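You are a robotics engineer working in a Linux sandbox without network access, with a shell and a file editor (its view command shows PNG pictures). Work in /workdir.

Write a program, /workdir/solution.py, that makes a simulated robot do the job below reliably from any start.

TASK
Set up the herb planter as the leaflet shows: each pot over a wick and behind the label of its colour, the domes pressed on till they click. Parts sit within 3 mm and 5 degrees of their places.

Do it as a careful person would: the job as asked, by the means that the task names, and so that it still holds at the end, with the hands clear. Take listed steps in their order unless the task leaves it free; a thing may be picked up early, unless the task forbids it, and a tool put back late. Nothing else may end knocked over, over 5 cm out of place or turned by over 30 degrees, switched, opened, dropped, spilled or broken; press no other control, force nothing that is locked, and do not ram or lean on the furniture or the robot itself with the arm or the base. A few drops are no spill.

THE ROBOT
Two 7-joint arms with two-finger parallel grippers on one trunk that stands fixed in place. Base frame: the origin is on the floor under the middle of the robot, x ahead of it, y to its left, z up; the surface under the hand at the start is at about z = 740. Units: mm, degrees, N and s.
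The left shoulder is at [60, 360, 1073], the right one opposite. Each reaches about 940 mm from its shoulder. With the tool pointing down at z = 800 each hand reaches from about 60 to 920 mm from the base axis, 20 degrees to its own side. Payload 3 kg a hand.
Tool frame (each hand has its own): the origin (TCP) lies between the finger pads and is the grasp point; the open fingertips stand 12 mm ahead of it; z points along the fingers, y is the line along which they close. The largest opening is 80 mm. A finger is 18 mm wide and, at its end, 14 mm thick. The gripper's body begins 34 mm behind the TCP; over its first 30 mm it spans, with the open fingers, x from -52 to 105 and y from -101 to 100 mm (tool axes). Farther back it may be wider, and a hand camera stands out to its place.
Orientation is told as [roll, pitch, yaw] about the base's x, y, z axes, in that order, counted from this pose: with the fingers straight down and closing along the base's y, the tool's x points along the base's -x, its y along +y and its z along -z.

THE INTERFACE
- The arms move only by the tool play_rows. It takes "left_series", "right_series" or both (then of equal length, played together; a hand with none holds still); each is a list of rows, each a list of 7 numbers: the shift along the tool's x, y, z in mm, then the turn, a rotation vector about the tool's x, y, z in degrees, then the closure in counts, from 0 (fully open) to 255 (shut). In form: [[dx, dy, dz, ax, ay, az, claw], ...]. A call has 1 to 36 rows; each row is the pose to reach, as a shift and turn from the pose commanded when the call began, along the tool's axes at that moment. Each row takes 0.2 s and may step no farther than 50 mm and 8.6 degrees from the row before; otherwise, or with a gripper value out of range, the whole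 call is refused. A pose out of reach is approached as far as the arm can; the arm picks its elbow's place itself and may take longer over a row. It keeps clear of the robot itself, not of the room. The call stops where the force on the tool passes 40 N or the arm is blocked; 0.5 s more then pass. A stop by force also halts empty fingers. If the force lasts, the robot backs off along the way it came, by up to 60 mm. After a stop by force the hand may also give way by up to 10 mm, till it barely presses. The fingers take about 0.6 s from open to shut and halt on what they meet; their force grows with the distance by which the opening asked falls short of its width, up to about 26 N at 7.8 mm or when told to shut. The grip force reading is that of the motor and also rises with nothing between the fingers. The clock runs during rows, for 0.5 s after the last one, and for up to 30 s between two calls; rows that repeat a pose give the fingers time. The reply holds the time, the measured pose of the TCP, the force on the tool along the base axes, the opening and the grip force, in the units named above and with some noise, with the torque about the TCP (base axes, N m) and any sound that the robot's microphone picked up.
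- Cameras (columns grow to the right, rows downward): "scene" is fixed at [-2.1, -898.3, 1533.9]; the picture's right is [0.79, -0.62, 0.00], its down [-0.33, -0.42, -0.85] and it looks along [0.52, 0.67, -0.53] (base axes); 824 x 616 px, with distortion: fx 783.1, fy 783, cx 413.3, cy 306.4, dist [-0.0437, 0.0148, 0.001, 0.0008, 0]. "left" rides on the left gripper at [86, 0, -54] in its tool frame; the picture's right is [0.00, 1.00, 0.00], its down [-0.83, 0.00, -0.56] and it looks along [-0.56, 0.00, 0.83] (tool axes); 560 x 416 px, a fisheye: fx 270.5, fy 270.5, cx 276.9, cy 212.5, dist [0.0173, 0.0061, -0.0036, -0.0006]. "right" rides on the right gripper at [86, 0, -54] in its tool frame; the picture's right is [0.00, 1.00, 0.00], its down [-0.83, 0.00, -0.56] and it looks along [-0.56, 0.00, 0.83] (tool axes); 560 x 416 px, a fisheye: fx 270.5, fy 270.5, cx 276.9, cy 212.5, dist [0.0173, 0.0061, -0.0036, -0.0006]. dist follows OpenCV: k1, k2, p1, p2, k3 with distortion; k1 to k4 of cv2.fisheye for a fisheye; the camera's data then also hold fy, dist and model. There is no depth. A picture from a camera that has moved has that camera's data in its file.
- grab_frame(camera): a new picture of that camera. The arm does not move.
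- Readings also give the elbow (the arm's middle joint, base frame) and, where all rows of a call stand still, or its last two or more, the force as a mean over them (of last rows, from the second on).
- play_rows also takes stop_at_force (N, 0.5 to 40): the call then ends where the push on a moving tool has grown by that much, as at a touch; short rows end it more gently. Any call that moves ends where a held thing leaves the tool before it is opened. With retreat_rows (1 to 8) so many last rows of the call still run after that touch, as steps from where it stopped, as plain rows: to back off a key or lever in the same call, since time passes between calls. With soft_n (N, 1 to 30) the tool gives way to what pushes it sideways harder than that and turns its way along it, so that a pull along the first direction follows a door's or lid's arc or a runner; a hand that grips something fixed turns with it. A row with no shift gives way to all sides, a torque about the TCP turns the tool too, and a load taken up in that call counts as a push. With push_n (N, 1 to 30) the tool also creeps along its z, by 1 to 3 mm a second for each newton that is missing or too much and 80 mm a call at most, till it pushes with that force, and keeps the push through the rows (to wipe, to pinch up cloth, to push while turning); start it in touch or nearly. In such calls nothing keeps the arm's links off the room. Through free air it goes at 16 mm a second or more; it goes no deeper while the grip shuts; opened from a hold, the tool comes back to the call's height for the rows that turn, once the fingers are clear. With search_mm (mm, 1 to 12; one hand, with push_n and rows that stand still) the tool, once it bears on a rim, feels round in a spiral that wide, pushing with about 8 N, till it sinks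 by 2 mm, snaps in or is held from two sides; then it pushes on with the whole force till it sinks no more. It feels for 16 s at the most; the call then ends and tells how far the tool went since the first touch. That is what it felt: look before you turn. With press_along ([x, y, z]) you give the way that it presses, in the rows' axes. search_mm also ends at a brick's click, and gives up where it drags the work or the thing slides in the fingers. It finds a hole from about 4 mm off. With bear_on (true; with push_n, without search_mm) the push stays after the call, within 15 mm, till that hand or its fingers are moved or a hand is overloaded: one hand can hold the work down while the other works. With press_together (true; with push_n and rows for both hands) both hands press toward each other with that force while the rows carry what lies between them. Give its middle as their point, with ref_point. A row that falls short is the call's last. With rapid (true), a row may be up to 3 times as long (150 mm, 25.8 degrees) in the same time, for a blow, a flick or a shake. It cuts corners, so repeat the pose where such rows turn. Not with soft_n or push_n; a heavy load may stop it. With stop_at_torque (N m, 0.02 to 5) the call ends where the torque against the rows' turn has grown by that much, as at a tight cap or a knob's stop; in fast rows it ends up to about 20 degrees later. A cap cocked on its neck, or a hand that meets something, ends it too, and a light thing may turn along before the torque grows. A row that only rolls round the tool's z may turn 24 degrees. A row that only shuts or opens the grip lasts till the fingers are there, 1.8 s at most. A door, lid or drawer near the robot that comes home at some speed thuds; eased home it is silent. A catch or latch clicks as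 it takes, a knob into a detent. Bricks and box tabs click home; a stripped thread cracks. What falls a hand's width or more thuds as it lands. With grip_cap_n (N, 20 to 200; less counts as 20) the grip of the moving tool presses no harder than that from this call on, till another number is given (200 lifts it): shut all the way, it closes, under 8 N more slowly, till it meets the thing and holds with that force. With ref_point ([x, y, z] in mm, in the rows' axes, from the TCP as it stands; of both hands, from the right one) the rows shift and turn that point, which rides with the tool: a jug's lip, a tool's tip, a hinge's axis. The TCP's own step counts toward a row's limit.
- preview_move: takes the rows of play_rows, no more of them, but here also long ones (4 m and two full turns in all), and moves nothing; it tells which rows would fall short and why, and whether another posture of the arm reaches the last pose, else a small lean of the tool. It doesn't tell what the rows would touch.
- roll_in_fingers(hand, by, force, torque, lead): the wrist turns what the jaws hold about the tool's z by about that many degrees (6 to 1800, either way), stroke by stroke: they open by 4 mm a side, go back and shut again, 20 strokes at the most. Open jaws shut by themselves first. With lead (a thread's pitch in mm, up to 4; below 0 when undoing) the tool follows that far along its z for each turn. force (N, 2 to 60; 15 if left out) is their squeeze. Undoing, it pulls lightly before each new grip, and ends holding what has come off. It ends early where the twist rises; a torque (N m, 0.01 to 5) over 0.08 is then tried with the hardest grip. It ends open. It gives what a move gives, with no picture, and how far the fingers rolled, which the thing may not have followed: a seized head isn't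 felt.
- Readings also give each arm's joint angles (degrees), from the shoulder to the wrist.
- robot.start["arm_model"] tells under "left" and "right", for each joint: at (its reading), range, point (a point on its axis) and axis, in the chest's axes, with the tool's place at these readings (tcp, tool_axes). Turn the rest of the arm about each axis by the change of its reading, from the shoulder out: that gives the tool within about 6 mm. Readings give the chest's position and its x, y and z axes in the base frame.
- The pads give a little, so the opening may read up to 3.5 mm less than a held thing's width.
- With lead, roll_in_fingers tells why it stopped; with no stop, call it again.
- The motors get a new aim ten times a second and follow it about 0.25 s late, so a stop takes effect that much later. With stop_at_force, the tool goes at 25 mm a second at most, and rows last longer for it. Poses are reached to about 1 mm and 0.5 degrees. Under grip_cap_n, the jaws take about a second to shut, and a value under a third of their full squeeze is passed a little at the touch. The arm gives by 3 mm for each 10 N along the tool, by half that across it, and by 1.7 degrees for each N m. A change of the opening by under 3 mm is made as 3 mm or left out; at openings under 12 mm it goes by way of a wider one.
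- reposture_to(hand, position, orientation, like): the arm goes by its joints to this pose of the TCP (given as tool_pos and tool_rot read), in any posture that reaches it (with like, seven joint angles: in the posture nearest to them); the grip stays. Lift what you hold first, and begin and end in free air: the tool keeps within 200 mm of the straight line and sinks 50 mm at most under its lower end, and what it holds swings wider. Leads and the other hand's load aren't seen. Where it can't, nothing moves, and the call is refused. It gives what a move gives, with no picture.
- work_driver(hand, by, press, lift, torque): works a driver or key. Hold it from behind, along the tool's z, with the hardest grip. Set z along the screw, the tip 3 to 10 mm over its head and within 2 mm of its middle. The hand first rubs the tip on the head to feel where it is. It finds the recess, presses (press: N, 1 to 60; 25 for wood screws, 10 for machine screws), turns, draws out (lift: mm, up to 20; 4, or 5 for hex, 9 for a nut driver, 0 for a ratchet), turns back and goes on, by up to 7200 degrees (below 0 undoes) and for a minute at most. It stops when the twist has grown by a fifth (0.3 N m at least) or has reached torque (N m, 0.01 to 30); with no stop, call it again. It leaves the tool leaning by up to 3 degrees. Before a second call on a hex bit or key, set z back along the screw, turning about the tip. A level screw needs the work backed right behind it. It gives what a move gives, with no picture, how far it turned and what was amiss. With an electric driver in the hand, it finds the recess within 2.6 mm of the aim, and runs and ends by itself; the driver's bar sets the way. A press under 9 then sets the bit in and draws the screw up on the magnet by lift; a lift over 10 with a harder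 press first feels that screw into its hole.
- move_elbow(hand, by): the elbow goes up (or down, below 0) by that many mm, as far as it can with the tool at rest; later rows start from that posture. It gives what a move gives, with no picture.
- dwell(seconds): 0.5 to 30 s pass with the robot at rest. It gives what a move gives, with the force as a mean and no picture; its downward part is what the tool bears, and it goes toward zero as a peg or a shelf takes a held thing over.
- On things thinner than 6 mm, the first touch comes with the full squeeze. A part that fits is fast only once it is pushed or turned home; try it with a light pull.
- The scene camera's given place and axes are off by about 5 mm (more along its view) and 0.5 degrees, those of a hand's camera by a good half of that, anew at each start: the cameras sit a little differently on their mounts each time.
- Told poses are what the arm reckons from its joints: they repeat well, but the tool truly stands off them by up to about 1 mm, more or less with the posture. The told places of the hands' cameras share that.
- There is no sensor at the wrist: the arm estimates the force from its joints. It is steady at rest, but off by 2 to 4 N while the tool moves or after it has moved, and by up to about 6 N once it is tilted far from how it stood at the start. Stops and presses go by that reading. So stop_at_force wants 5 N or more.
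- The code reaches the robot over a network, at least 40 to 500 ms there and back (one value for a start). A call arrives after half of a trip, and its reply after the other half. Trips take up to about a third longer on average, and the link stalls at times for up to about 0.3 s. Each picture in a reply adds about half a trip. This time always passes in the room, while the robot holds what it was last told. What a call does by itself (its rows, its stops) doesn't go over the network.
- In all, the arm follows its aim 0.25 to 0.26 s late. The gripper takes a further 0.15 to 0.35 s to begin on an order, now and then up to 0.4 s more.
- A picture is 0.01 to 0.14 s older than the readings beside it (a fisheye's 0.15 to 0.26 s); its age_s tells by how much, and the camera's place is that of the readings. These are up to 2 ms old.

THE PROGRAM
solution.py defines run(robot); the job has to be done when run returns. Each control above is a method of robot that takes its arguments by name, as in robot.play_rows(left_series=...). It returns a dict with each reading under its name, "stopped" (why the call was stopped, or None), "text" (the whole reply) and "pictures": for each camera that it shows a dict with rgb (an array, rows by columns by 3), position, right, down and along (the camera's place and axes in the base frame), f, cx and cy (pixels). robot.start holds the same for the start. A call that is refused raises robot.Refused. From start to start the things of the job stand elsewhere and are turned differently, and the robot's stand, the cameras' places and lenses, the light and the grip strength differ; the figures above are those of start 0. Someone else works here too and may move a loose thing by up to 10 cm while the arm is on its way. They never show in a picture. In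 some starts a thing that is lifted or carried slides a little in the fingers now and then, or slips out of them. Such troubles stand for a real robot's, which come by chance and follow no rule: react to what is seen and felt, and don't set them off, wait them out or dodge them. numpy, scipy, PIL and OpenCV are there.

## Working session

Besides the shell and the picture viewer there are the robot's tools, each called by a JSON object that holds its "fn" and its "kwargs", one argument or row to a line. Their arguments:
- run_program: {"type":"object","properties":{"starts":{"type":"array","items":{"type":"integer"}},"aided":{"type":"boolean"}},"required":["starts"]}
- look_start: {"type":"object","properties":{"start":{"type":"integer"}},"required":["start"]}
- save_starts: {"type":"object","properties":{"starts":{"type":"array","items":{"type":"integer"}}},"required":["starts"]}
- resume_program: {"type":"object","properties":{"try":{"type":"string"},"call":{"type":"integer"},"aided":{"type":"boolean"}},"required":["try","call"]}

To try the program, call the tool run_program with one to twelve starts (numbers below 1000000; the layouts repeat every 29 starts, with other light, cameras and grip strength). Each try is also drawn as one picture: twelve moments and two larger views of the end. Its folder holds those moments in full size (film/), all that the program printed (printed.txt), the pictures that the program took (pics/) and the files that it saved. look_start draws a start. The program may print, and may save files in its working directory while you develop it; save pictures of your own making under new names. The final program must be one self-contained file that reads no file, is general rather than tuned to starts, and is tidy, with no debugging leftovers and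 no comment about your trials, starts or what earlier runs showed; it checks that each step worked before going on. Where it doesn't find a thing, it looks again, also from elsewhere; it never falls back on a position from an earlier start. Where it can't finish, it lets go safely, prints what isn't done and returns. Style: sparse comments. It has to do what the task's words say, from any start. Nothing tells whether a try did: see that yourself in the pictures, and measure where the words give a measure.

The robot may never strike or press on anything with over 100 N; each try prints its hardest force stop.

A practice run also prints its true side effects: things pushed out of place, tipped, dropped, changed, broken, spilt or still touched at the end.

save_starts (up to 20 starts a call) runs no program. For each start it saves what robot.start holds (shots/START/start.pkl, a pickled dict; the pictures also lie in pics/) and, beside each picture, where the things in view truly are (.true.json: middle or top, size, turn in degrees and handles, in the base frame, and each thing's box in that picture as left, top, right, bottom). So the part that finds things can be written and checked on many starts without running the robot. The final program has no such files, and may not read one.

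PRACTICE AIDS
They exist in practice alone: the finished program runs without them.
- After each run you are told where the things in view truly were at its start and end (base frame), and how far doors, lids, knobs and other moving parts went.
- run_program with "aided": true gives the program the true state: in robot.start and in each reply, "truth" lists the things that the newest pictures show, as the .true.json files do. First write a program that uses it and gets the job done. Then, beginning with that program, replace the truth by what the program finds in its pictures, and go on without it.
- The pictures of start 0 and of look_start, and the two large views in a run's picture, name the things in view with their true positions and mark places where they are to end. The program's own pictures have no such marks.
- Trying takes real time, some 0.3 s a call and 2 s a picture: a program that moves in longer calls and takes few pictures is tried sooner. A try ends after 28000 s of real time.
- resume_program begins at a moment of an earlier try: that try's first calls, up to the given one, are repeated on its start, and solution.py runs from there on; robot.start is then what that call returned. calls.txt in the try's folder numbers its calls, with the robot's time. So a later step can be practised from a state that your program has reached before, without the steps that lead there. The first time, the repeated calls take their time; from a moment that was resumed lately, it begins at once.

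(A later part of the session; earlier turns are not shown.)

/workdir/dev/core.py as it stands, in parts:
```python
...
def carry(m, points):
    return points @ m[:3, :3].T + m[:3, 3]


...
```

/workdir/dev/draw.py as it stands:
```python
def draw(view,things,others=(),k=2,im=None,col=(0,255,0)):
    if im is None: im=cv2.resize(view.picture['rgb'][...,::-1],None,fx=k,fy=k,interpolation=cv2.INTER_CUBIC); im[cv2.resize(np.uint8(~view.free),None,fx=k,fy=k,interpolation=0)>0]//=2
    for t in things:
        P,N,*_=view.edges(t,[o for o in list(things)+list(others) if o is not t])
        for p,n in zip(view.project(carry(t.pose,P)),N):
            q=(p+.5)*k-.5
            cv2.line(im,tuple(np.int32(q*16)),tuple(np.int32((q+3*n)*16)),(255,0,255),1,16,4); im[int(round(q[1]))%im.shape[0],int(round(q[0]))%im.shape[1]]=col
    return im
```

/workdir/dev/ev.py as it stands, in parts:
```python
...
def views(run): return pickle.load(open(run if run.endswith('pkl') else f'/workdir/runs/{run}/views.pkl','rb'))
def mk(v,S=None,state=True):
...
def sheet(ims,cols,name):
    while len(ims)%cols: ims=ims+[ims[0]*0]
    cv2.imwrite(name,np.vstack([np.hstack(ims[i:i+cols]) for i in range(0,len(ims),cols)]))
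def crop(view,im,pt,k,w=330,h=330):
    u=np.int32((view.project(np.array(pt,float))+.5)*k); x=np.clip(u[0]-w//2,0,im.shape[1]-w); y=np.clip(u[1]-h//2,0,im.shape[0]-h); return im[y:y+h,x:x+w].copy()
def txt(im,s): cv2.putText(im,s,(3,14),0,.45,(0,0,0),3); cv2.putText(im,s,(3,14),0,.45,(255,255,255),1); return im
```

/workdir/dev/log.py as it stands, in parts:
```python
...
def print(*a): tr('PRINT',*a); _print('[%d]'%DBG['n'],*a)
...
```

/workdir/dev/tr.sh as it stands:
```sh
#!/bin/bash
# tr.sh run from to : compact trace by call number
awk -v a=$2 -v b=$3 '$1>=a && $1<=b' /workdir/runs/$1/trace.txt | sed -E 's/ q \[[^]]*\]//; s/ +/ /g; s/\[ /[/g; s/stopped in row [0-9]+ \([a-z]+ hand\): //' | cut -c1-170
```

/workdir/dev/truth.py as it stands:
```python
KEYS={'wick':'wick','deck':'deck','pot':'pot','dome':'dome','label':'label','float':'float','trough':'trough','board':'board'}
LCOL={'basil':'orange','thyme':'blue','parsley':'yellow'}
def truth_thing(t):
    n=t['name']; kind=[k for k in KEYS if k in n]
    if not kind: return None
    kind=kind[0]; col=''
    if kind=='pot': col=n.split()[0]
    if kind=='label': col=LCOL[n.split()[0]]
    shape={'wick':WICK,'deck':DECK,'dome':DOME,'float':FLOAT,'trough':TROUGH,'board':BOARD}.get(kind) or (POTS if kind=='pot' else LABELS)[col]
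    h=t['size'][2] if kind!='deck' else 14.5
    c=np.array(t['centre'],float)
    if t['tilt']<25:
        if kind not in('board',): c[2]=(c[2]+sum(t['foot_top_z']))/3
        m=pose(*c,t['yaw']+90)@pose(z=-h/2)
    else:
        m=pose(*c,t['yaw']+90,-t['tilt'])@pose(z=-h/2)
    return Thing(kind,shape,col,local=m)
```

{"fn": "run_program", "kwargs": {
  "starts": [122,53,31,63],
  "aided": true
}}

```text
start 122: the program ran to its end; ended at 610 s after 329 calls; force stops 0; side effects: none; picture: runs/012_start122/film.png
truly, at the start (base frame, mm): wick stick middle [675.0, 160.0, 778.0], turned -90.0 degrees; wick stick middle [675.0, 222.0, 778.0], turned -90.0 degrees; wick stick middle [675.0, 284.0, 778.0], turned -90.0 degrees; oak deck middle [443.0, -74.0, 758.0], turned -94.0 degrees; orange herb pot middle [530.0, 275.0, 794.0], turned -90.0 degrees; blue herb pot middle [580.0, 175.0, 794.0], turned -90.0 degrees; yellow herb pot middle [480.0, 180.0, 794.0], turned -90.0 degrees; basil label middle [675.0, -317.0, 777.0], turned -90.0 degrees; thyme label middle [675.0, -389.0, 777.0], turned -90.0 degrees; parsley label middle [675.0, -245.0, 777.0], turned -90.0 degrees; level float middle [762.0, -262.0, 750.0], turned -96.0 degrees; clear dome middle [480.0, -265.0, 780.0], turned -90.0 degrees; clear dome middle [580.0, -265.0, 780.0], turned -90.0 degrees; clear dome middle [480.0, -365.0, 780.0], turned -90.0 degrees; planter trough middle [640.0, -45.0, 781.0], turned -90.0 degrees; herb planter board middle [570.0, -45.0, 758.0], turned -90.0 degrees
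truly, at the end (base frame, mm): oak deck middle [640.0, -46.0, 811.0], turned -90.0 degrees; orange herb pot middle [655.0, 48.0, 820.0], turned -120.0 degrees; blue herb pot middle [656.0, -27.0, 820.0], turned -107.0 degrees; yellow herb pot middle [654.0, -101.0, 820.0], turned -110.0 degrees; basil label middle [602.0, 49.0, 820.0], turned -92.0 degrees; thyme label middle [602.0, -25.0, 820.0], turned -91.0 degrees; parsley label middle [601.0, -100.0, 820.0], turned -90.0 degrees; level float middle [655.0, -162.0, 810.0], turned 18.0 degrees; clear dome middle [655.0, 48.0, 865.0], turned -71.0 degrees; clear dome middle [654.0, -101.0, 865.0], turned -80.0 degrees; clear dome middle [656.0, -27.0, 865.0], turned -60.0 degrees
[149] Trying again: the left hand did not get there (stopped in row 8 (left hand): the held thing left the tool; the commanded pose is now the measured one)
[329] The planter is set up.
calls 329 views 101 t 609.9 cpu 63

start 53: the program ran to its end; ended at 395 s after 134 calls; force stops 0; side effects: none; picture: runs/012_start53/film.png
truly, at the start (base frame, mm): wick stick middle [725.0, 160.0, 778.0], turned -90.0 degrees; wick stick middle [725.0, 222.0, 778.0], turned -90.0 degrees; wick stick middle [725.0, 284.0, 778.0], turned -90.0 degrees; oak deck middle [507.0, -36.0, 758.0], turned 103.0 degrees; orange herb pot middle [580.0, 275.0, 794.0], turned -90.0 degrees; blue herb pot middle [630.0, 175.0, 794.0], turned -90.0 degrees; yellow herb pot middle [530.0, 180.0, 794.0], turned -90.0 degrees; basil label middle [725.0, -317.0, 777.0], turned -90.0 degrees; thyme label middle [725.0, -389.0, 777.0], turned -90.0 degrees; parsley label middle [725.0, -245.0, 777.0], turned -90.0 degrees; level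 float middle [685.0, -389.0, 792.0], turned -139.0 degrees; clear dome middle [533.0, -250.0, 780.0], turned -72.0 degrees; clear dome middle [619.0, -259.0, 780.0], turned 8.0 degrees; clear dome middle [530.0, -365.0, 780.0], turned -90.0 degrees; herb planter board middle [620.0, -45.0, 758.0], turned -90.0 degrees; planter trough middle [690.0, -45.0, 781.0], turned -90.0 degrees
truly, at the end (base frame, mm): wick stick middle [705.0, 50.0, 784.0], turned -83.0 degrees; wick stick middle [705.0, -100.0, 784.0], turned -108.0 degrees; wick stick middle [705.0, -25.0, 784.0], turned -110.0 degrees; oak deck middle [690.0, -46.0, 811.0], turned -90.0 degrees; orange herb pot middle [580.0, 275.0, 794.0], turned -90.0 degrees; blue herb pot middle [640.0, 179.0, 794.0], turned -83.0 degrees; yellow herb pot middle [610.0, 113.0, 779.0], turned -78.0 degrees; basil label middle [725.0, -317.0, 777.0], turned -90.0 degrees; thyme label middle [725.0, -389.0, 777.0], turned -90.0 degrees; parsley label middle [725.0, -245.0, 777.0], turned -90.0 degrees; level float middle [685.0, -389.0, 792.0], turned -139.0 degrees; clear dome middle [533.0, -250.0, 780.0], turned -72.0 degrees; clear dome middle [619.0, -259.0, 780.0], turned 8.0 degrees; clear dome middle [530.0, -365.0, 780.0], turned -90.0 degrees
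[110] Trying again: the right hand did not get there (stopped in row 7 (right hand): the held thing left the tool; the commanded pose is now the measured one)
[125] Trying again: no pot can be brought to its place
[127] Trying again: no pot can be brought to its place
[129] Trying again: no pot can be brought to its place
[131] Trying again: no pot can be brought to its place
[133] Giving up: no pot can be brought to its place
[134] Not done: pot of the yellow row, pot of the blue row, pot of the orange row, dome of the orange row, dome of the blue row, dome of the yellow row, label of the orange row, label of the blue row, label of the yellow row, float
calls 134 views 44 t 394.7 cpu 198

start 31: the program ran to its end; ended at 690 s after 334 calls; force stops 0; side effects: none; picture: runs/012_start31/film.png
truly, at the start (base frame, mm): wick stick middle [825.0, 160.0, 778.0], turned -90.0 degrees; wick stick middle [825.0, 222.0, 778.0], turned -90.0 degrees; wick stick middle [825.0, 284.0, 778.0], turned -90.0 degrees; oak deck middle [640.0, -45.0, 758.0], turned -90.0 degrees; orange herb pot middle [680.0, 275.0, 794.0], turned -90.0 degrees; blue herb pot middle [730.0, 175.0, 794.0], turned -90.0 degrees; yellow herb pot middle [630.0, 180.0, 794.0], turned -90.0 degrees; basil label middle [825.0, -317.0, 777.0], turned -90.0 degrees; thyme label middle [825.0, -389.0, 777.0], turned -90.0 degrees; parsley label middle [825.0, -245.0, 777.0], turned -90.0 degrees; level float middle [601.0, -489.0, 750.0], turned 46.0 degrees; clear dome middle [617.0, -275.0, 780.0], turned -141.0 degrees; clear dome middle [730.0, -265.0, 780.0], turned -90.0 degrees; clear dome middle [645.0, -375.0, 780.0], turned 41.0 degrees; herb planter board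 middle [720.0, -45.0, 758.0], turned -90.0 degrees; planter trough middle [790.0, -45.0, 781.0], turned -90.0 degrees
truly, at the end (base frame, mm): oak deck middle [794.0, -45.0, 811.0], turned -90.0 degrees; orange herb pot middle [808.0, 51.0, 820.0], turned -107.0 degrees; blue herb pot middle [808.0, -26.0, 820.0], turned -109.0 degrees; yellow herb pot middle [809.0, -99.0, 820.0], turned -110.0 degrees; basil label middle [755.0, 49.0, 820.0], turned -90.0 degrees; thyme label middle [756.0, -26.0, 820.0], turned -90.0 degrees; parsley label middle [756.0, -100.0, 820.0], turned -90.0 degrees; level float middle [810.0, -161.0, 810.0], turned -130.0 degrees; clear dome middle [809.0, -99.0, 865.0], turned -128.0 degrees; clear dome middle [808.0, 51.0, 865.0], turned -60.0 degrees; clear dome middle [808.0, -26.0, 865.0], turned 71.0 degrees
[54] press failed wick short 14.6
[59] press failed wick short 17.5
[64] press failed wick short 17.2
[319] press failed float short 49.1
[334] The planter is set up.
calls 334 views 101 t 689.5 cpu 42

start 63: the program ran to its end; ended at 477 s after 294 calls; force stops 0; side effects: none; picture: runs/012_start63/film.png
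truly, at the start (base frame, mm): wick stick middle [675.0, 210.0, 778.0], turned -90.0 degrees; wick stick middle [675.0, 272.0, 778.0], turned -90.0 degrees; wick stick middle [675.0, 334.0, 778.0], turned -90.0 degrees; oak deck middle [490.0, 5.0, 758.0], turned -90.0 degrees; orange herb pot middle [530.0, 325.0, 794.0], turned -90.0 degrees; blue herb pot middle [580.0, 225.0, 794.0], turned -90.0 degrees; yellow herb pot middle [480.0, 230.0, 794.0], turned -90.0 degrees; basil label middle [675.0, -267.0, 777.0], turned -90.0 degrees; thyme label middle [675.0, -339.0, 777.0], turned -90.0 degrees; parsley label middle [675.0, -195.0, 777.0], turned -90.0 degrees; level float middle [726.0, -311.0, 781.0], turned -178.0 degrees; clear dome middle [480.0, -215.0, 780.0], turned -90.0 degrees; clear dome middle [564.0, -198.0, 780.0], turned 171.0 degrees; clear dome middle [480.0, -315.0, 780.0], turned -90.0 degrees; planter trough middle [640.0, 5.0, 781.0], turned -90.0 degrees; herb planter board middle [570.0, 5.0, 758.0], turned -90.0 degrees
truly, at the end (base frame, mm): oak deck middle [640.0, 4.0, 811.0], turned -90.0 degrees; orange herb pot middle [654.0, 98.0, 820.0], turned -110.0 degrees; blue herb pot middle [655.0, 23.0, 820.0], turned -110.0 degrees; yellow herb pot middle [654.0, -51.0, 820.0], turned -110.0 degrees; basil label middle [602.0, 99.0, 820.0], turned -90.0 degrees; thyme label middle [602.0, 24.0, 820.0], turned -90.0 degrees; parsley label middle [602.0, -51.0, 820.0], turned -90.0 degrees; level float middle [655.0, -112.0, 810.0], turned 152.0 degrees; clear dome middle [655.0, 23.0, 865.0], turned -79.0 degrees; clear dome middle [654.0, 98.0, 865.0], turned -170.0 degrees; clear dome middle [654.0, -51.0, 865.0], turned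 -70.0 degrees
[294] The planter is set up.
calls 294 views 91 t 477.4 cpu 49
```

```bash
cd /workdir; dev/tr.sh 012_start53 100 126 | grep -v "spot .*False max 0.[0-2]"; echo; dev/tr.sh 012_start122 139 160 | grep -v " pick \|LOOK"; sed -n 105,112p runs/012_start53/calls.txt | cut -c1-400
```

```text
100 186 LOOK 32 pick<pick right
100 186 confirm yellow pot True 0.76 moved [-0.5 1.5 0. ] at [529.1 181.1 751. -0. -0.1 -0.1] err [-0.8 1.2 0. ] 
100 186 confirm orange pot True 0.80 moved [-1. 1.5 0. ] at [578.1 276.4 751. -0. -0.1 -0.1] err [-1.8 1.4 0. ] 
101 188 r pick 3 [529.1 181.1 836. 50. -0. 0. ] miss [-0.1 0.1 0.2] gap 72.0 F [-1.3 0.7 -0.2] OK 
102 188 LOOK 33 pick<pick right
102 188 confirm yellow pot True 0.81 moved [0.1 0.2 0.1] at [529.2 181.3 751.1 -0. -0.2 -0.3] err [-0.7 1.5 0.1] 
103 189 r pick 2 [529.2 181.3 830.1 50. -0. 0. ] miss [-0.3 0.6 0.1] gap 72.0 F [-0.7 1.6 -0.7] OK 
104 191 r pick 6 [529.2 181.3 810.1 50. -0. 0. ] miss [0. -0.5 0.2] gap 72.0 F [-1.5 1.6 -0.8] OK 
105 193 r pick 3 [529.2 181.3 810.1 50. -0. 0. ] miss [0.1 -0.4 0.3] gap 56.6 F [-1. 1.6 -0.8] OK 
106 196 r pick 11 [529.2 181.3 876.1 50. -0. 0. ] miss [0.3 -0. -0.3] gap 56.6 F [-0.6 0.7 -2. ] OK 
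107 196 LOOK 34 inspect_load<pick right
107 196 check_hold yellow pot None 0.83 moved [-1.4 0.8 0.3] at [528.2 182.3 816.8 -0. -0.5 -0.1] err [-1.4 1.4 0.4] 
108 198 r travel 16 [704.7 -101.9 913.8 20.3 0.5 -0.3] miss [-126.2 203.9 -1.8] gap 36.5 F [-1.2 1. -1.9] STOP the held thing left the tool; thud
109 200 r recover 3 [578.5 102. 912. 41.7 0.1 0.2] miss [0. -0.4 -0.2] gap 65.9 F [-0.9 0.8 -0.5] OK 
110 201 r recover 2 [578.5 102. 912. 41.7 0.1 0.2] miss [0. -0.4 -0.3] gap 65.9 F [-1. 0.8 -0.5] OK 
110 201 PRINT Trying again: the right hand did not get there (the held thing left the tool; the commanded pose is now the measured one)
111 205 r park 17 [489.9 -569.8 1021. -25. -0. 0. ] miss [0.4 0. 0.5] gap 65.9 F [-0.9 2.3 0.1] OK 
112 208 l travel 12 [517.8 102.8 1001. -29.3 -0. 0. ] miss [-0.7 -0.7 0.9] gap 30.8 F [2.2 -0.5 -0.6] OK 
113 208 LOOK 35 look_from<find left
113 208 spot yellow pot False max 0.45
113 208 spot yellow pot False max 0.47
114 213 l park 12 [489.9 570.2 1021. 25. -0. 0. ] miss [-1. 0.2 -0.9] gap 30.8 F [1.8 -0.2 -0.3] OK 
115 215 r travel 8 [611.4 -324.1 1001. 3.7 -0. 0. ] miss [0.5 0.2 0.8] gap 65.9 F [-0.4 0.5 -1.2] OK 
116 215 LOOK 36 look_from<find right
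116 215 spot yellow pot False max 0.39
116 215 spot yellow pot False max 0.37
117 219 r park 8 [489.9 -569.8 1021. -25. -0. 0. ] miss [-0.1 0. 0.3] gap 65.9 F [-0.2 2. -1.9] OK 
118 222 l travel 9 [606.9 235.8 1001. -12.8 -0. 0. ] miss [0.4 -0. -0.5] gap 30.8 F [-0.6 -0.1 -0.9] OK 
119 222 LOOK 37 look_from<find left
119 222 spot yellow pot False max 0.39
119 222 spot yellow pot False max 0.47
120 226 l park 9 [489.9 570.2 1021. 25. -0. 0. ] miss [0.2 0.8 0.1] gap 30.8 F [0.8 -1.1 -0.9] OK 
121 228 r travel 9 [721.6 -343.3 1001. 1.4 -0. 0. ] miss [-0.1 1.1 -0.3] gap 65.9 F [-1.2 0.4 -2.7] OK 
122 228 LOOK 38 look_from<find right
123 232 r park 9 [489.9 -569.8 1021. -25. -0. 0. ] miss [0.1 -0.9 0.2] gap 65.9 F [0.6 0.4 0.2] OK 
124 235 l travel 10 [716.8 256.7 1001. -9. -0. 0. ] miss [-0.2 -0.2 -0.6] gap 30.8 F [1. 1. -0.7] OK 
125 235 LOOK 39 look_from<find left
125 235 spot yellow pot False max 0.41
125 235 spot yellow pot True 0.86 moved None at [568.1 109.2 769.9 4.1 -77.1 -0. ] err [-0.1 -0.8 0.5] 
125 235 PRINT Trying again: no pot can be brought to its place
126 267 l travel 6 [549.9 111.7 1001. -26.9 -0. 0. ] miss [-0.1 -0.9 -0.1] gap 30.8 F [1.6 0. -0.3] OK 

139 260 confirm orange pot True 0.89 moved [-0.4 -0.5 0. ] at [529.3 275.4 751.1 -0. -0.2 -0.2] err [-0.6 0.5 0.1] 
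141 261 confirm orange pot True 0.88 moved [0.1 0.2 0. ] at [529.4 275.5 751.1 -0. -0.2 -0.2] err [-0.4 0.7 0.1] 
146 270 check_hold orange pot None 0.86 moved [-0.3 0.7 0.4] at [529.3 275.9 817.4 0.4 -0.2 -0. ] err [-0.6 1. 0.4] 
147 273 l travel 13 [657. 49.7 912.7 -40.3 0. 0.1] miss [-62.5 110.6 -0.7] gap 0.0 F [-1.1 1.2 -0.5] STOP the held thing left the tool; thud
148 275 l recover 3 [594.5 160.3 912. -30.4 -0.1 0.1] miss [0. -0.1 0.1] gap 66.0 F [-1.2 1.4 -0.6] OK 
149 276 l recover 2 [594.5 160.3 912. -30.4 -0.1 0.1] miss [0. -0.1 0.1] gap 66.0 F [-1.2 1.4 -0.4] OK 
149 276 PRINT Trying again: the left hand did not get there (the held thing left the tool; the commanded pose is now the measured one)
150 278 l travel 4 [534.5 161.1 1001. -22.7 -0. 0. ] miss [0. 0.2 0. ] gap 66.0 F [-1.5 0. 0.3] OK 
151 278 spot orange pot True 0.82 moved None at [571.5 202.8 751. -0. -0.1 -0. ] err [-0.4 -0.2 0. ] 
151 278 PICK orange pot left cost 6.4 [571.5 202.8 751. -0. -0.1 -0. ] grip [0. 0. 59. -30. -0. 0.]
152 282 l travel 5 [571.5 202.8 860. -30. -0. 0. ] miss [0.4 0.5 -0. ] gap 72.1 F [-0.8 0.7 0.3] OK 
153 282 confirm orange pot True 0.85 moved [0.2 0.5 0.1] at [571.7 203.2 751.1 -0. -0.2 -0.1] err [-0.2 0.3 0.1] 
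153 282 confirm dome True 0.89 moved [0.2 -0.3 0. ] at [579.3 -267.8 751.1 0. 0.1 -0. ] err [-0.8 -2.8 0.2] 
155 284 confirm orange pot True 0.89 moved [-0.2 0.3 0. ] at [571.5 203.6 751.1 -0. -0.2 -0.2] err [-0.4 0.7 0.1] 
160 292 check_hold orange pot None 0.86 moved [0.1 0. 0.2] at [571.5 204.1 817.4 0.2 -0.2 -0.1] err [-0.3 1.1 0.4] 
105 192.8 s play_rows
106 195.7 s play_rows
107 195.8 s grab_frame
108 197.9 s play_rows
109 199.8 s play_rows
110 200.9 s play_rows
111 205.1 s play_rows
112 208.2 s play_rows
```

View /workdir/runs/012_start53/film.png

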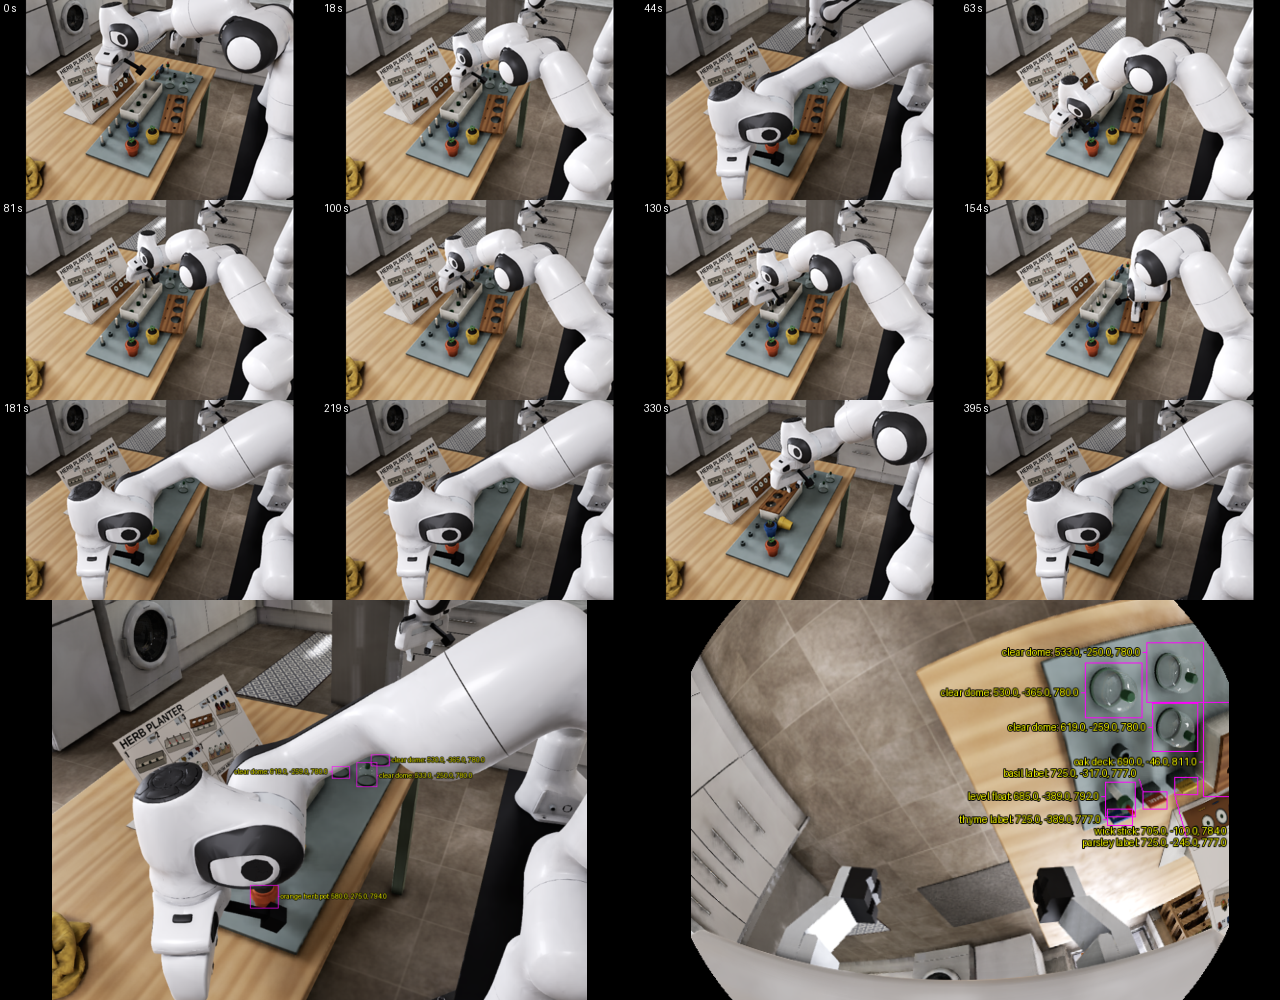

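```bash
cd /workdir; dev/tr.sh 012_start31 23 70 | grep "PICK\|PRESS\|confirm wick\|check_hold\|sight_seat\|l pick 3" | sed -E 's/None //' | cut -c1-150; dev/tr.sh 012_start31 305 326 | grep "PICK\|PRESS\|confirm\|check_hold\|sight_seat\|press" | cut -c1-150
cat > dev/rel.py <<'EOF'
import sys,pickle,glob,collections,numpy as np
np.set_printoptions(precision=1,suppress=True,floatmode='fixed',sign=' ')
R=collections.defaultdict(list); SC=collections.defaultdict(list)
for run in sorted(sum((glob.glob(f'/workdir/runs/{a}*/views.pkl') for a in sys.argv[1:]),[])):
    V=pickle.load(open(run,'rb')); seen=set()
    for i,v in enumerate(V):
        for f in v['fits']: SC[f[0],f[1],f[3]].append(f[5])
        if v['tag']=='inspect_load<put' and V[i-1]['tag']==v['tag'] and V[i-2]['tag']!=v['tag']:
            h=[f for f in v['fits'] if f[0]=='check_hold'][0]; s=[f for f in v['fits'] if f[0]=='sight_seat'][-1]
            if h[8] is None or s[8] is None or s[1]=='board': continue
            yaw=np.arctan2(-v['pose'][0,1],v['pose'][1,1]); c,n=np.cos(yaw),np.sin(yaw); e=h[8]-s[8]
            R[h[1]].append([c*e[0]+n*e[1],-n*e[0]+c*e[1],e[2]])
for k,a in R.items(): a=np.array(a); print(k,len(a),'rel mean',a.mean(0),'sd',a.std(0),'max',abs(a).max(0))
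for k,a in sorted(SC.items()):
    if k[0] in('confirm','check_hold','sight_seat','calibrate'): print(k,len(a),'med %.2f'%np.median(a),np.sort(a)[:5].round(2).tolist())
EOF
python3 dev/rel.py 012
```

```text
 23 59 PICK wick left cost 11.1 [826.2 283.3 751. -0.3 -0. 0.1] grip [0. 0. 47. -30. 35. 0.]
 25 65 confirm wick True 0.64 moved [0.7 0.7 -0. ] at [826.9 284.1 751. -0.3 -0. -0.2] err [1.9 0.2 0.2] wick
 28 72 l pick 3 [826.9 284.1 798. -30.3 35. 0. ] miss [-0.1 -0.7 -0.1] gap 9.9 F [-1.8 -2.5 2.2] OK 
 30 76 check_hold wick 0.75 moved [0.9 0.9 0.3] at [828. 285.4 817.9 0. 0.3 0.2] err [1.9 0.3 0.4] 
 32 81 check_hold wick 0.82 moved [-0.1 0.3 0.6] at [804.1 -99.7 853.6 9.6 -0.2 0.6] err [1.2 0.1 0.4] 
 32 81 sight_seat trough 0.79 moved [1.5 0.6 0. ] at [791.8 -44.4 751. -0.3 0. -0. ] err [1.8 0.6 0. ] 
 34 85 check_hold wick 0.85 moved [-1.3 0.4 -0.2] at [804.7 -98.9 784. 9.7 -1.2 0.6] err [0.3 1. 1.2] 
 34 85 sight_seat trough 0.68 moved [0.3 -0.1 0. ] at [792.1 -44.4 751. -0.3 0. -0. ] err [2.1 0.6 0. ] 
 37 91 PRESS wick wick of the yellow row True short 1.0
 40 96 confirm wick True 0.57 moved [-0.8 0.5 0. ] at [806. -99. 757. -0.3 -0.1 0.1] err [0.1 1.9 0.2] wick of the yellow row
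 40 96 PICK wick left cost 6.7 [823.7 157.6 751. -0.3 0. 0.1] grip [0. 0. 47. -50. 20. 0.]
 42 100 confirm wick True 0.86 moved [2.9 2.4 0. ] at [826.6 160. 751. -0.3 0.1 0.1] err [1.5 -0. 0.2] wick
 45 108 l pick 3 [826.6 160. 798. -50.3 20. 0. ] miss [-0.8 -0.7 0.2] gap 9.9 F [-3.2 -0.7 1.3] OK 
 47 111 check_hold wick 0.79 moved [0.7 0.7 1. ] at [827.5 160.2 817.8 -0.1 0.1 0.4] err [1.5 -0. 1. ] 
 49 115 check_hold wick 0.84 moved [-0.6 0.1 0.4] at [806.3 -24. 835.1 29.4 -0.7 0.5] err [0.7 0.9 1.3] 
 49 115 sight_seat trough 0.79 moved [0.1 -0.4 -0. ] at [792.2 -44.8 751. -0.3 0. -0. ] err [1.2 1.2 0. ] 
 51 119 check_hold wick 0.50 moved [-0.6 0.5 -0.1] at [807. -24.3 784.1 29.9 -0.2 0.5] err [0.2 0.5 1.3] 
 51 119 sight_seat trough 0.66 moved [0.9 -0.2 0. ] at [793.1 -45. 751. -0.3 0. 0. ] err [2.1 1. 0. ] 
 54 124 PRESS wick wick of the blue row False short 14.6
 56 126 check_hold wick 0.62 moved [-1.4 0.2 0.2] at [807.1 -24.6 785. 29.3 -0.9 0.6] err [-0.4 1.3 1.5] 
 56 126 sight_seat trough 0.66 moved [1.6 -0.8 0. ] at [794.7 -45.8 751. -0.3 0. 0. ] err [1.7 0.2 0. ] 
 59 132 PRESS wick wick of the blue row False short 17.5
 61 133 check_hold wick 0.59 moved [-1.1 0.6 0.1] at [807.3 -24.9 784.3 29.3 -0.6 1.2] err [-1.1 1.7 1.5] 
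 61 133 sight_seat trough 0.69 moved [-0.4 0.2 0. ] at [794.4 -45.7 751. -0.3 0. 0. ] err [1.4 0.3 0. ] 
 64 139 PRESS wick wick of the blue row False short 17.2
 66 140 check_hold wick 0.59 moved [1.9 -0.6 -2.4] at [811. -26. 781.4 29.8 0.1 -0.7] err [0.8 1.3 -1.1] 
 66 140 sight_seat trough 0.61 moved [0.5 0.1 0. ] at [794.9 -45.6 751. -0.3 0. 0. ] err [1.8 0.4 0. ] 
 69 147 PRESS wick wick of the blue row True short -1.2
306 623 confirm float True 0.72 moved [0.1 -0. -0. ] at [594.2 -448.2 745.7 -80. -84.1 -0. ] err [0.3 0.7 -0.1] 
311 633 check_hold float None 0.65 moved [-0.2 0.5 0.3] at [594.9 -447.6 814.1 -90.8 -84.1 -11.2] err [0.3 0.3 0.2] 
314 641 check_hold float None 0.65 moved [0.6 -0. 0.6] at [808.1 -160.4 925.8 59.2 -0.2 0. ] err [-0.8 -0.3 0.1] 
314 641 sight_seat deck None 0.00 moved [0. -0. 0.] at [793.2 -44.7 804.2 -0.3 -0.2 0.1] err [-0.8 0.3 0.1] deck
316 646 check_hold float None 0.70 moved [0.4 0.4 0.6] at [807.9 -159.6 830. 59.8 0.2 0. ] err [-0.1 0.3 0.3] 
316 646 sight_seat deck None 0.77 moved [1.9 0.7 -0. ] at [795.2 -43.9 804.2 -0.2 -0.2 0.1] err [1.2 1. 0.1] deck
318 650 r press 21 [808.7 -162.5 830.6 59.5 54.9 1.9] miss [0.1 -0.5 52.9] gap 20.7 F [-1.6 -4.1 0.2] STOP the force on the tool changed 
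319 651 r press 2 [808.7 -162.5 883.5 59.5 54.9 1.9] miss [0.2 -0.2 0.2] gap 20.7 F [-2.4 -6.1 0.3] OK 
319 651 PRESS float float False short 49.1
321 653 check_hold float None 0.75 moved [0.4 0.1 -0.3] at [809. -159.2 829.5 59.9 0. 0.5] err [0.3 0.6 0.5] 
321 653 sight_seat deck None 0.80 moved [0.1 -0.5 0. ] at [795.2 -44.4 804.2 -0.2 -0.2 0.1] err [1.3 0.5 0.1] deck
323 660 r press 22 [808.5 -163. 830.9 59.5 54.8 1.9] miss [0.7 -0.6 4.6] gap 20.7 F [-2.5 -2.5 -0.9] STOP the force on the tool change 
324 662 r press 2 [808.5 -163. 835.5 59.5 54.8 1.9] miss [0.2 -0.1 0. ] gap 20.7 F [-2.6 -3.5 -0.9] OK 
324 662 PRESS float float True short 0.6
wick 12 rel mean [-0.6 -0.0  0.8] sd [ 1.0  0.5  1.2] max [ 2.8  1.1  4.5]
deck 4 rel mean [-0.1  0.3  0.1] sd [ 0.4  0.3  0.3] max [ 0.5  0.6  0.5]
pot 9 rel mean [ 0.0  0.1  0.1] sd [ 0.6  0.3  0.3] max [ 0.9  0.6  0.7]
dome 9 rel mean [ 1.1 -0.1 -0.7] sd [ 0.6  0.3  0.7] max [ 2.0  0.6  1.4]
label 9 rel mean [ 0.8 -0.2 -0.4] sd [ 0.7  0.3  0.4] max [ 1.9  0.8  0.9]
float 3 rel mean [-0.8  0.5  0.4] sd [ 0.6  0.2  0.3] max [ 1.3  0.8  0.8]
('calibrate', 'trough', False) 8 med 0.69 [0.54, 0.65, 0.68, 0.69, 0.7]
('check_hold', 'deck', False) 12 med 0.91 [0.86, 0.89, 0.9, 0.9, 0.91]
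('check_hold', 'dome', False) 30 med 0.55 [0.4, 0.43, 0.46, 0.47, 0.47]
('check_hold', 'float', False) 13 med 0.74 [0.65, 0.65, 0.7, 0.71, 0.71]
('check_hold', 'label', False) 27 med 0.64 [0.56, 0.57, 0.57, 0.58, 0.58]
('check_hold', 'pot', False) 29 med 0.79 [0.68, 0.7, 0.71, 0.73, 0.74]
('check_hold', 'wick', False) 39 med 0.79 [0.5, 0.59, 0.59, 0.59, 0.61]
('confirm', 'deck', False) 9 med 0.90 [0.79, 0.87, 0.89, 0.9, 0.9]
('confirm', 'deck', True) 4 med 0.91 [0.89, 0.89, 0.92, 0.93]
('confirm', 'dome', False) 56 med 0.75 [0.58, 0.6, 0.62, 0.64, 0.65]
('confirm', 'dome', True) 18 med 0.55 [0.46, 0.47, 0.5, 0.53, 0.54]
('confirm', 'float', False) 24 med 0.74 [0.49, 0.62, 0.7, 0.7, 0.7]
('confirm', 'float', True) 7 med 0.71 [0.0, 0.6, 0.69, 0.71, 0.72]
('confirm', 'label', True) 27 med 0.83 [0.62, 0.64, 0.67, 0.73, 0.75]
('confirm', 'pot', False) 41 med 0.84 [0.76, 0.76, 0.79, 0.79, 0.79]
('confirm', 'pot', True) 9 med 0.82 [0.71, 0.76, 0.79, 0.81, 0.82]
('confirm', 'wick', True) 24 med 0.79 [0.57, 0.64, 0.7, 0.71, 0.71]
('sight_seat', 'board', False) 4 med 0.00 [0, 0, 0, 0]
('sight_seat', 'deck', True) 43 med 0.94 [0.0, 0.0, 0.0, 0.76, 0.77]
('sight_seat', 'pot', True) 18 med 0.75 [0.57, 0.59, 0.6, 0.64, 0.64]
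('sight_seat', 'trough', False) 39 med 0.66 [0.0, 0.0, 0.0, 0.0, 0.0]
```

```bash
cd /workdir/dev; cat > x.py <<'EOF'
from ev import *
ims=[]
for rn,calls in (('012_start31',(47,49,51,56,61)),('012_start63',None),('012_start122',None)):
    V=views(rn)
    I=[i for i,v in enumerate(V) if v['n'] in calls] if calls else [i for i,v in enumerate(V) if v['load'] in(0,1,2) and V[i-1]['tag']==v['tag']=='inspect_load<put']
    for i in I:
        S,view=mk(V[i]); p=view.arm.load; F=V[i]['fits']; h=[f for f in F if f[0]=='check_hold'][0]; p.pose=h[7]
        s=[f for f in F if f[0]=='sight_seat']
        if s: S.trough.pose=s[0][7]
        ims.append(txt(crop(view,draw(view,[p,S.trough],k=4),carry(p.pose,np.array([0,0,8])),4,400,440),f"{rn[9:]} {V[i]['n']} {h[5]:.2f} {h[8]} {s[0][8] if s else ''}"))
sheet(ims[:10],5,'/tmp/a.png')
EOF
python3 x.py
```

```text
(no output)
```

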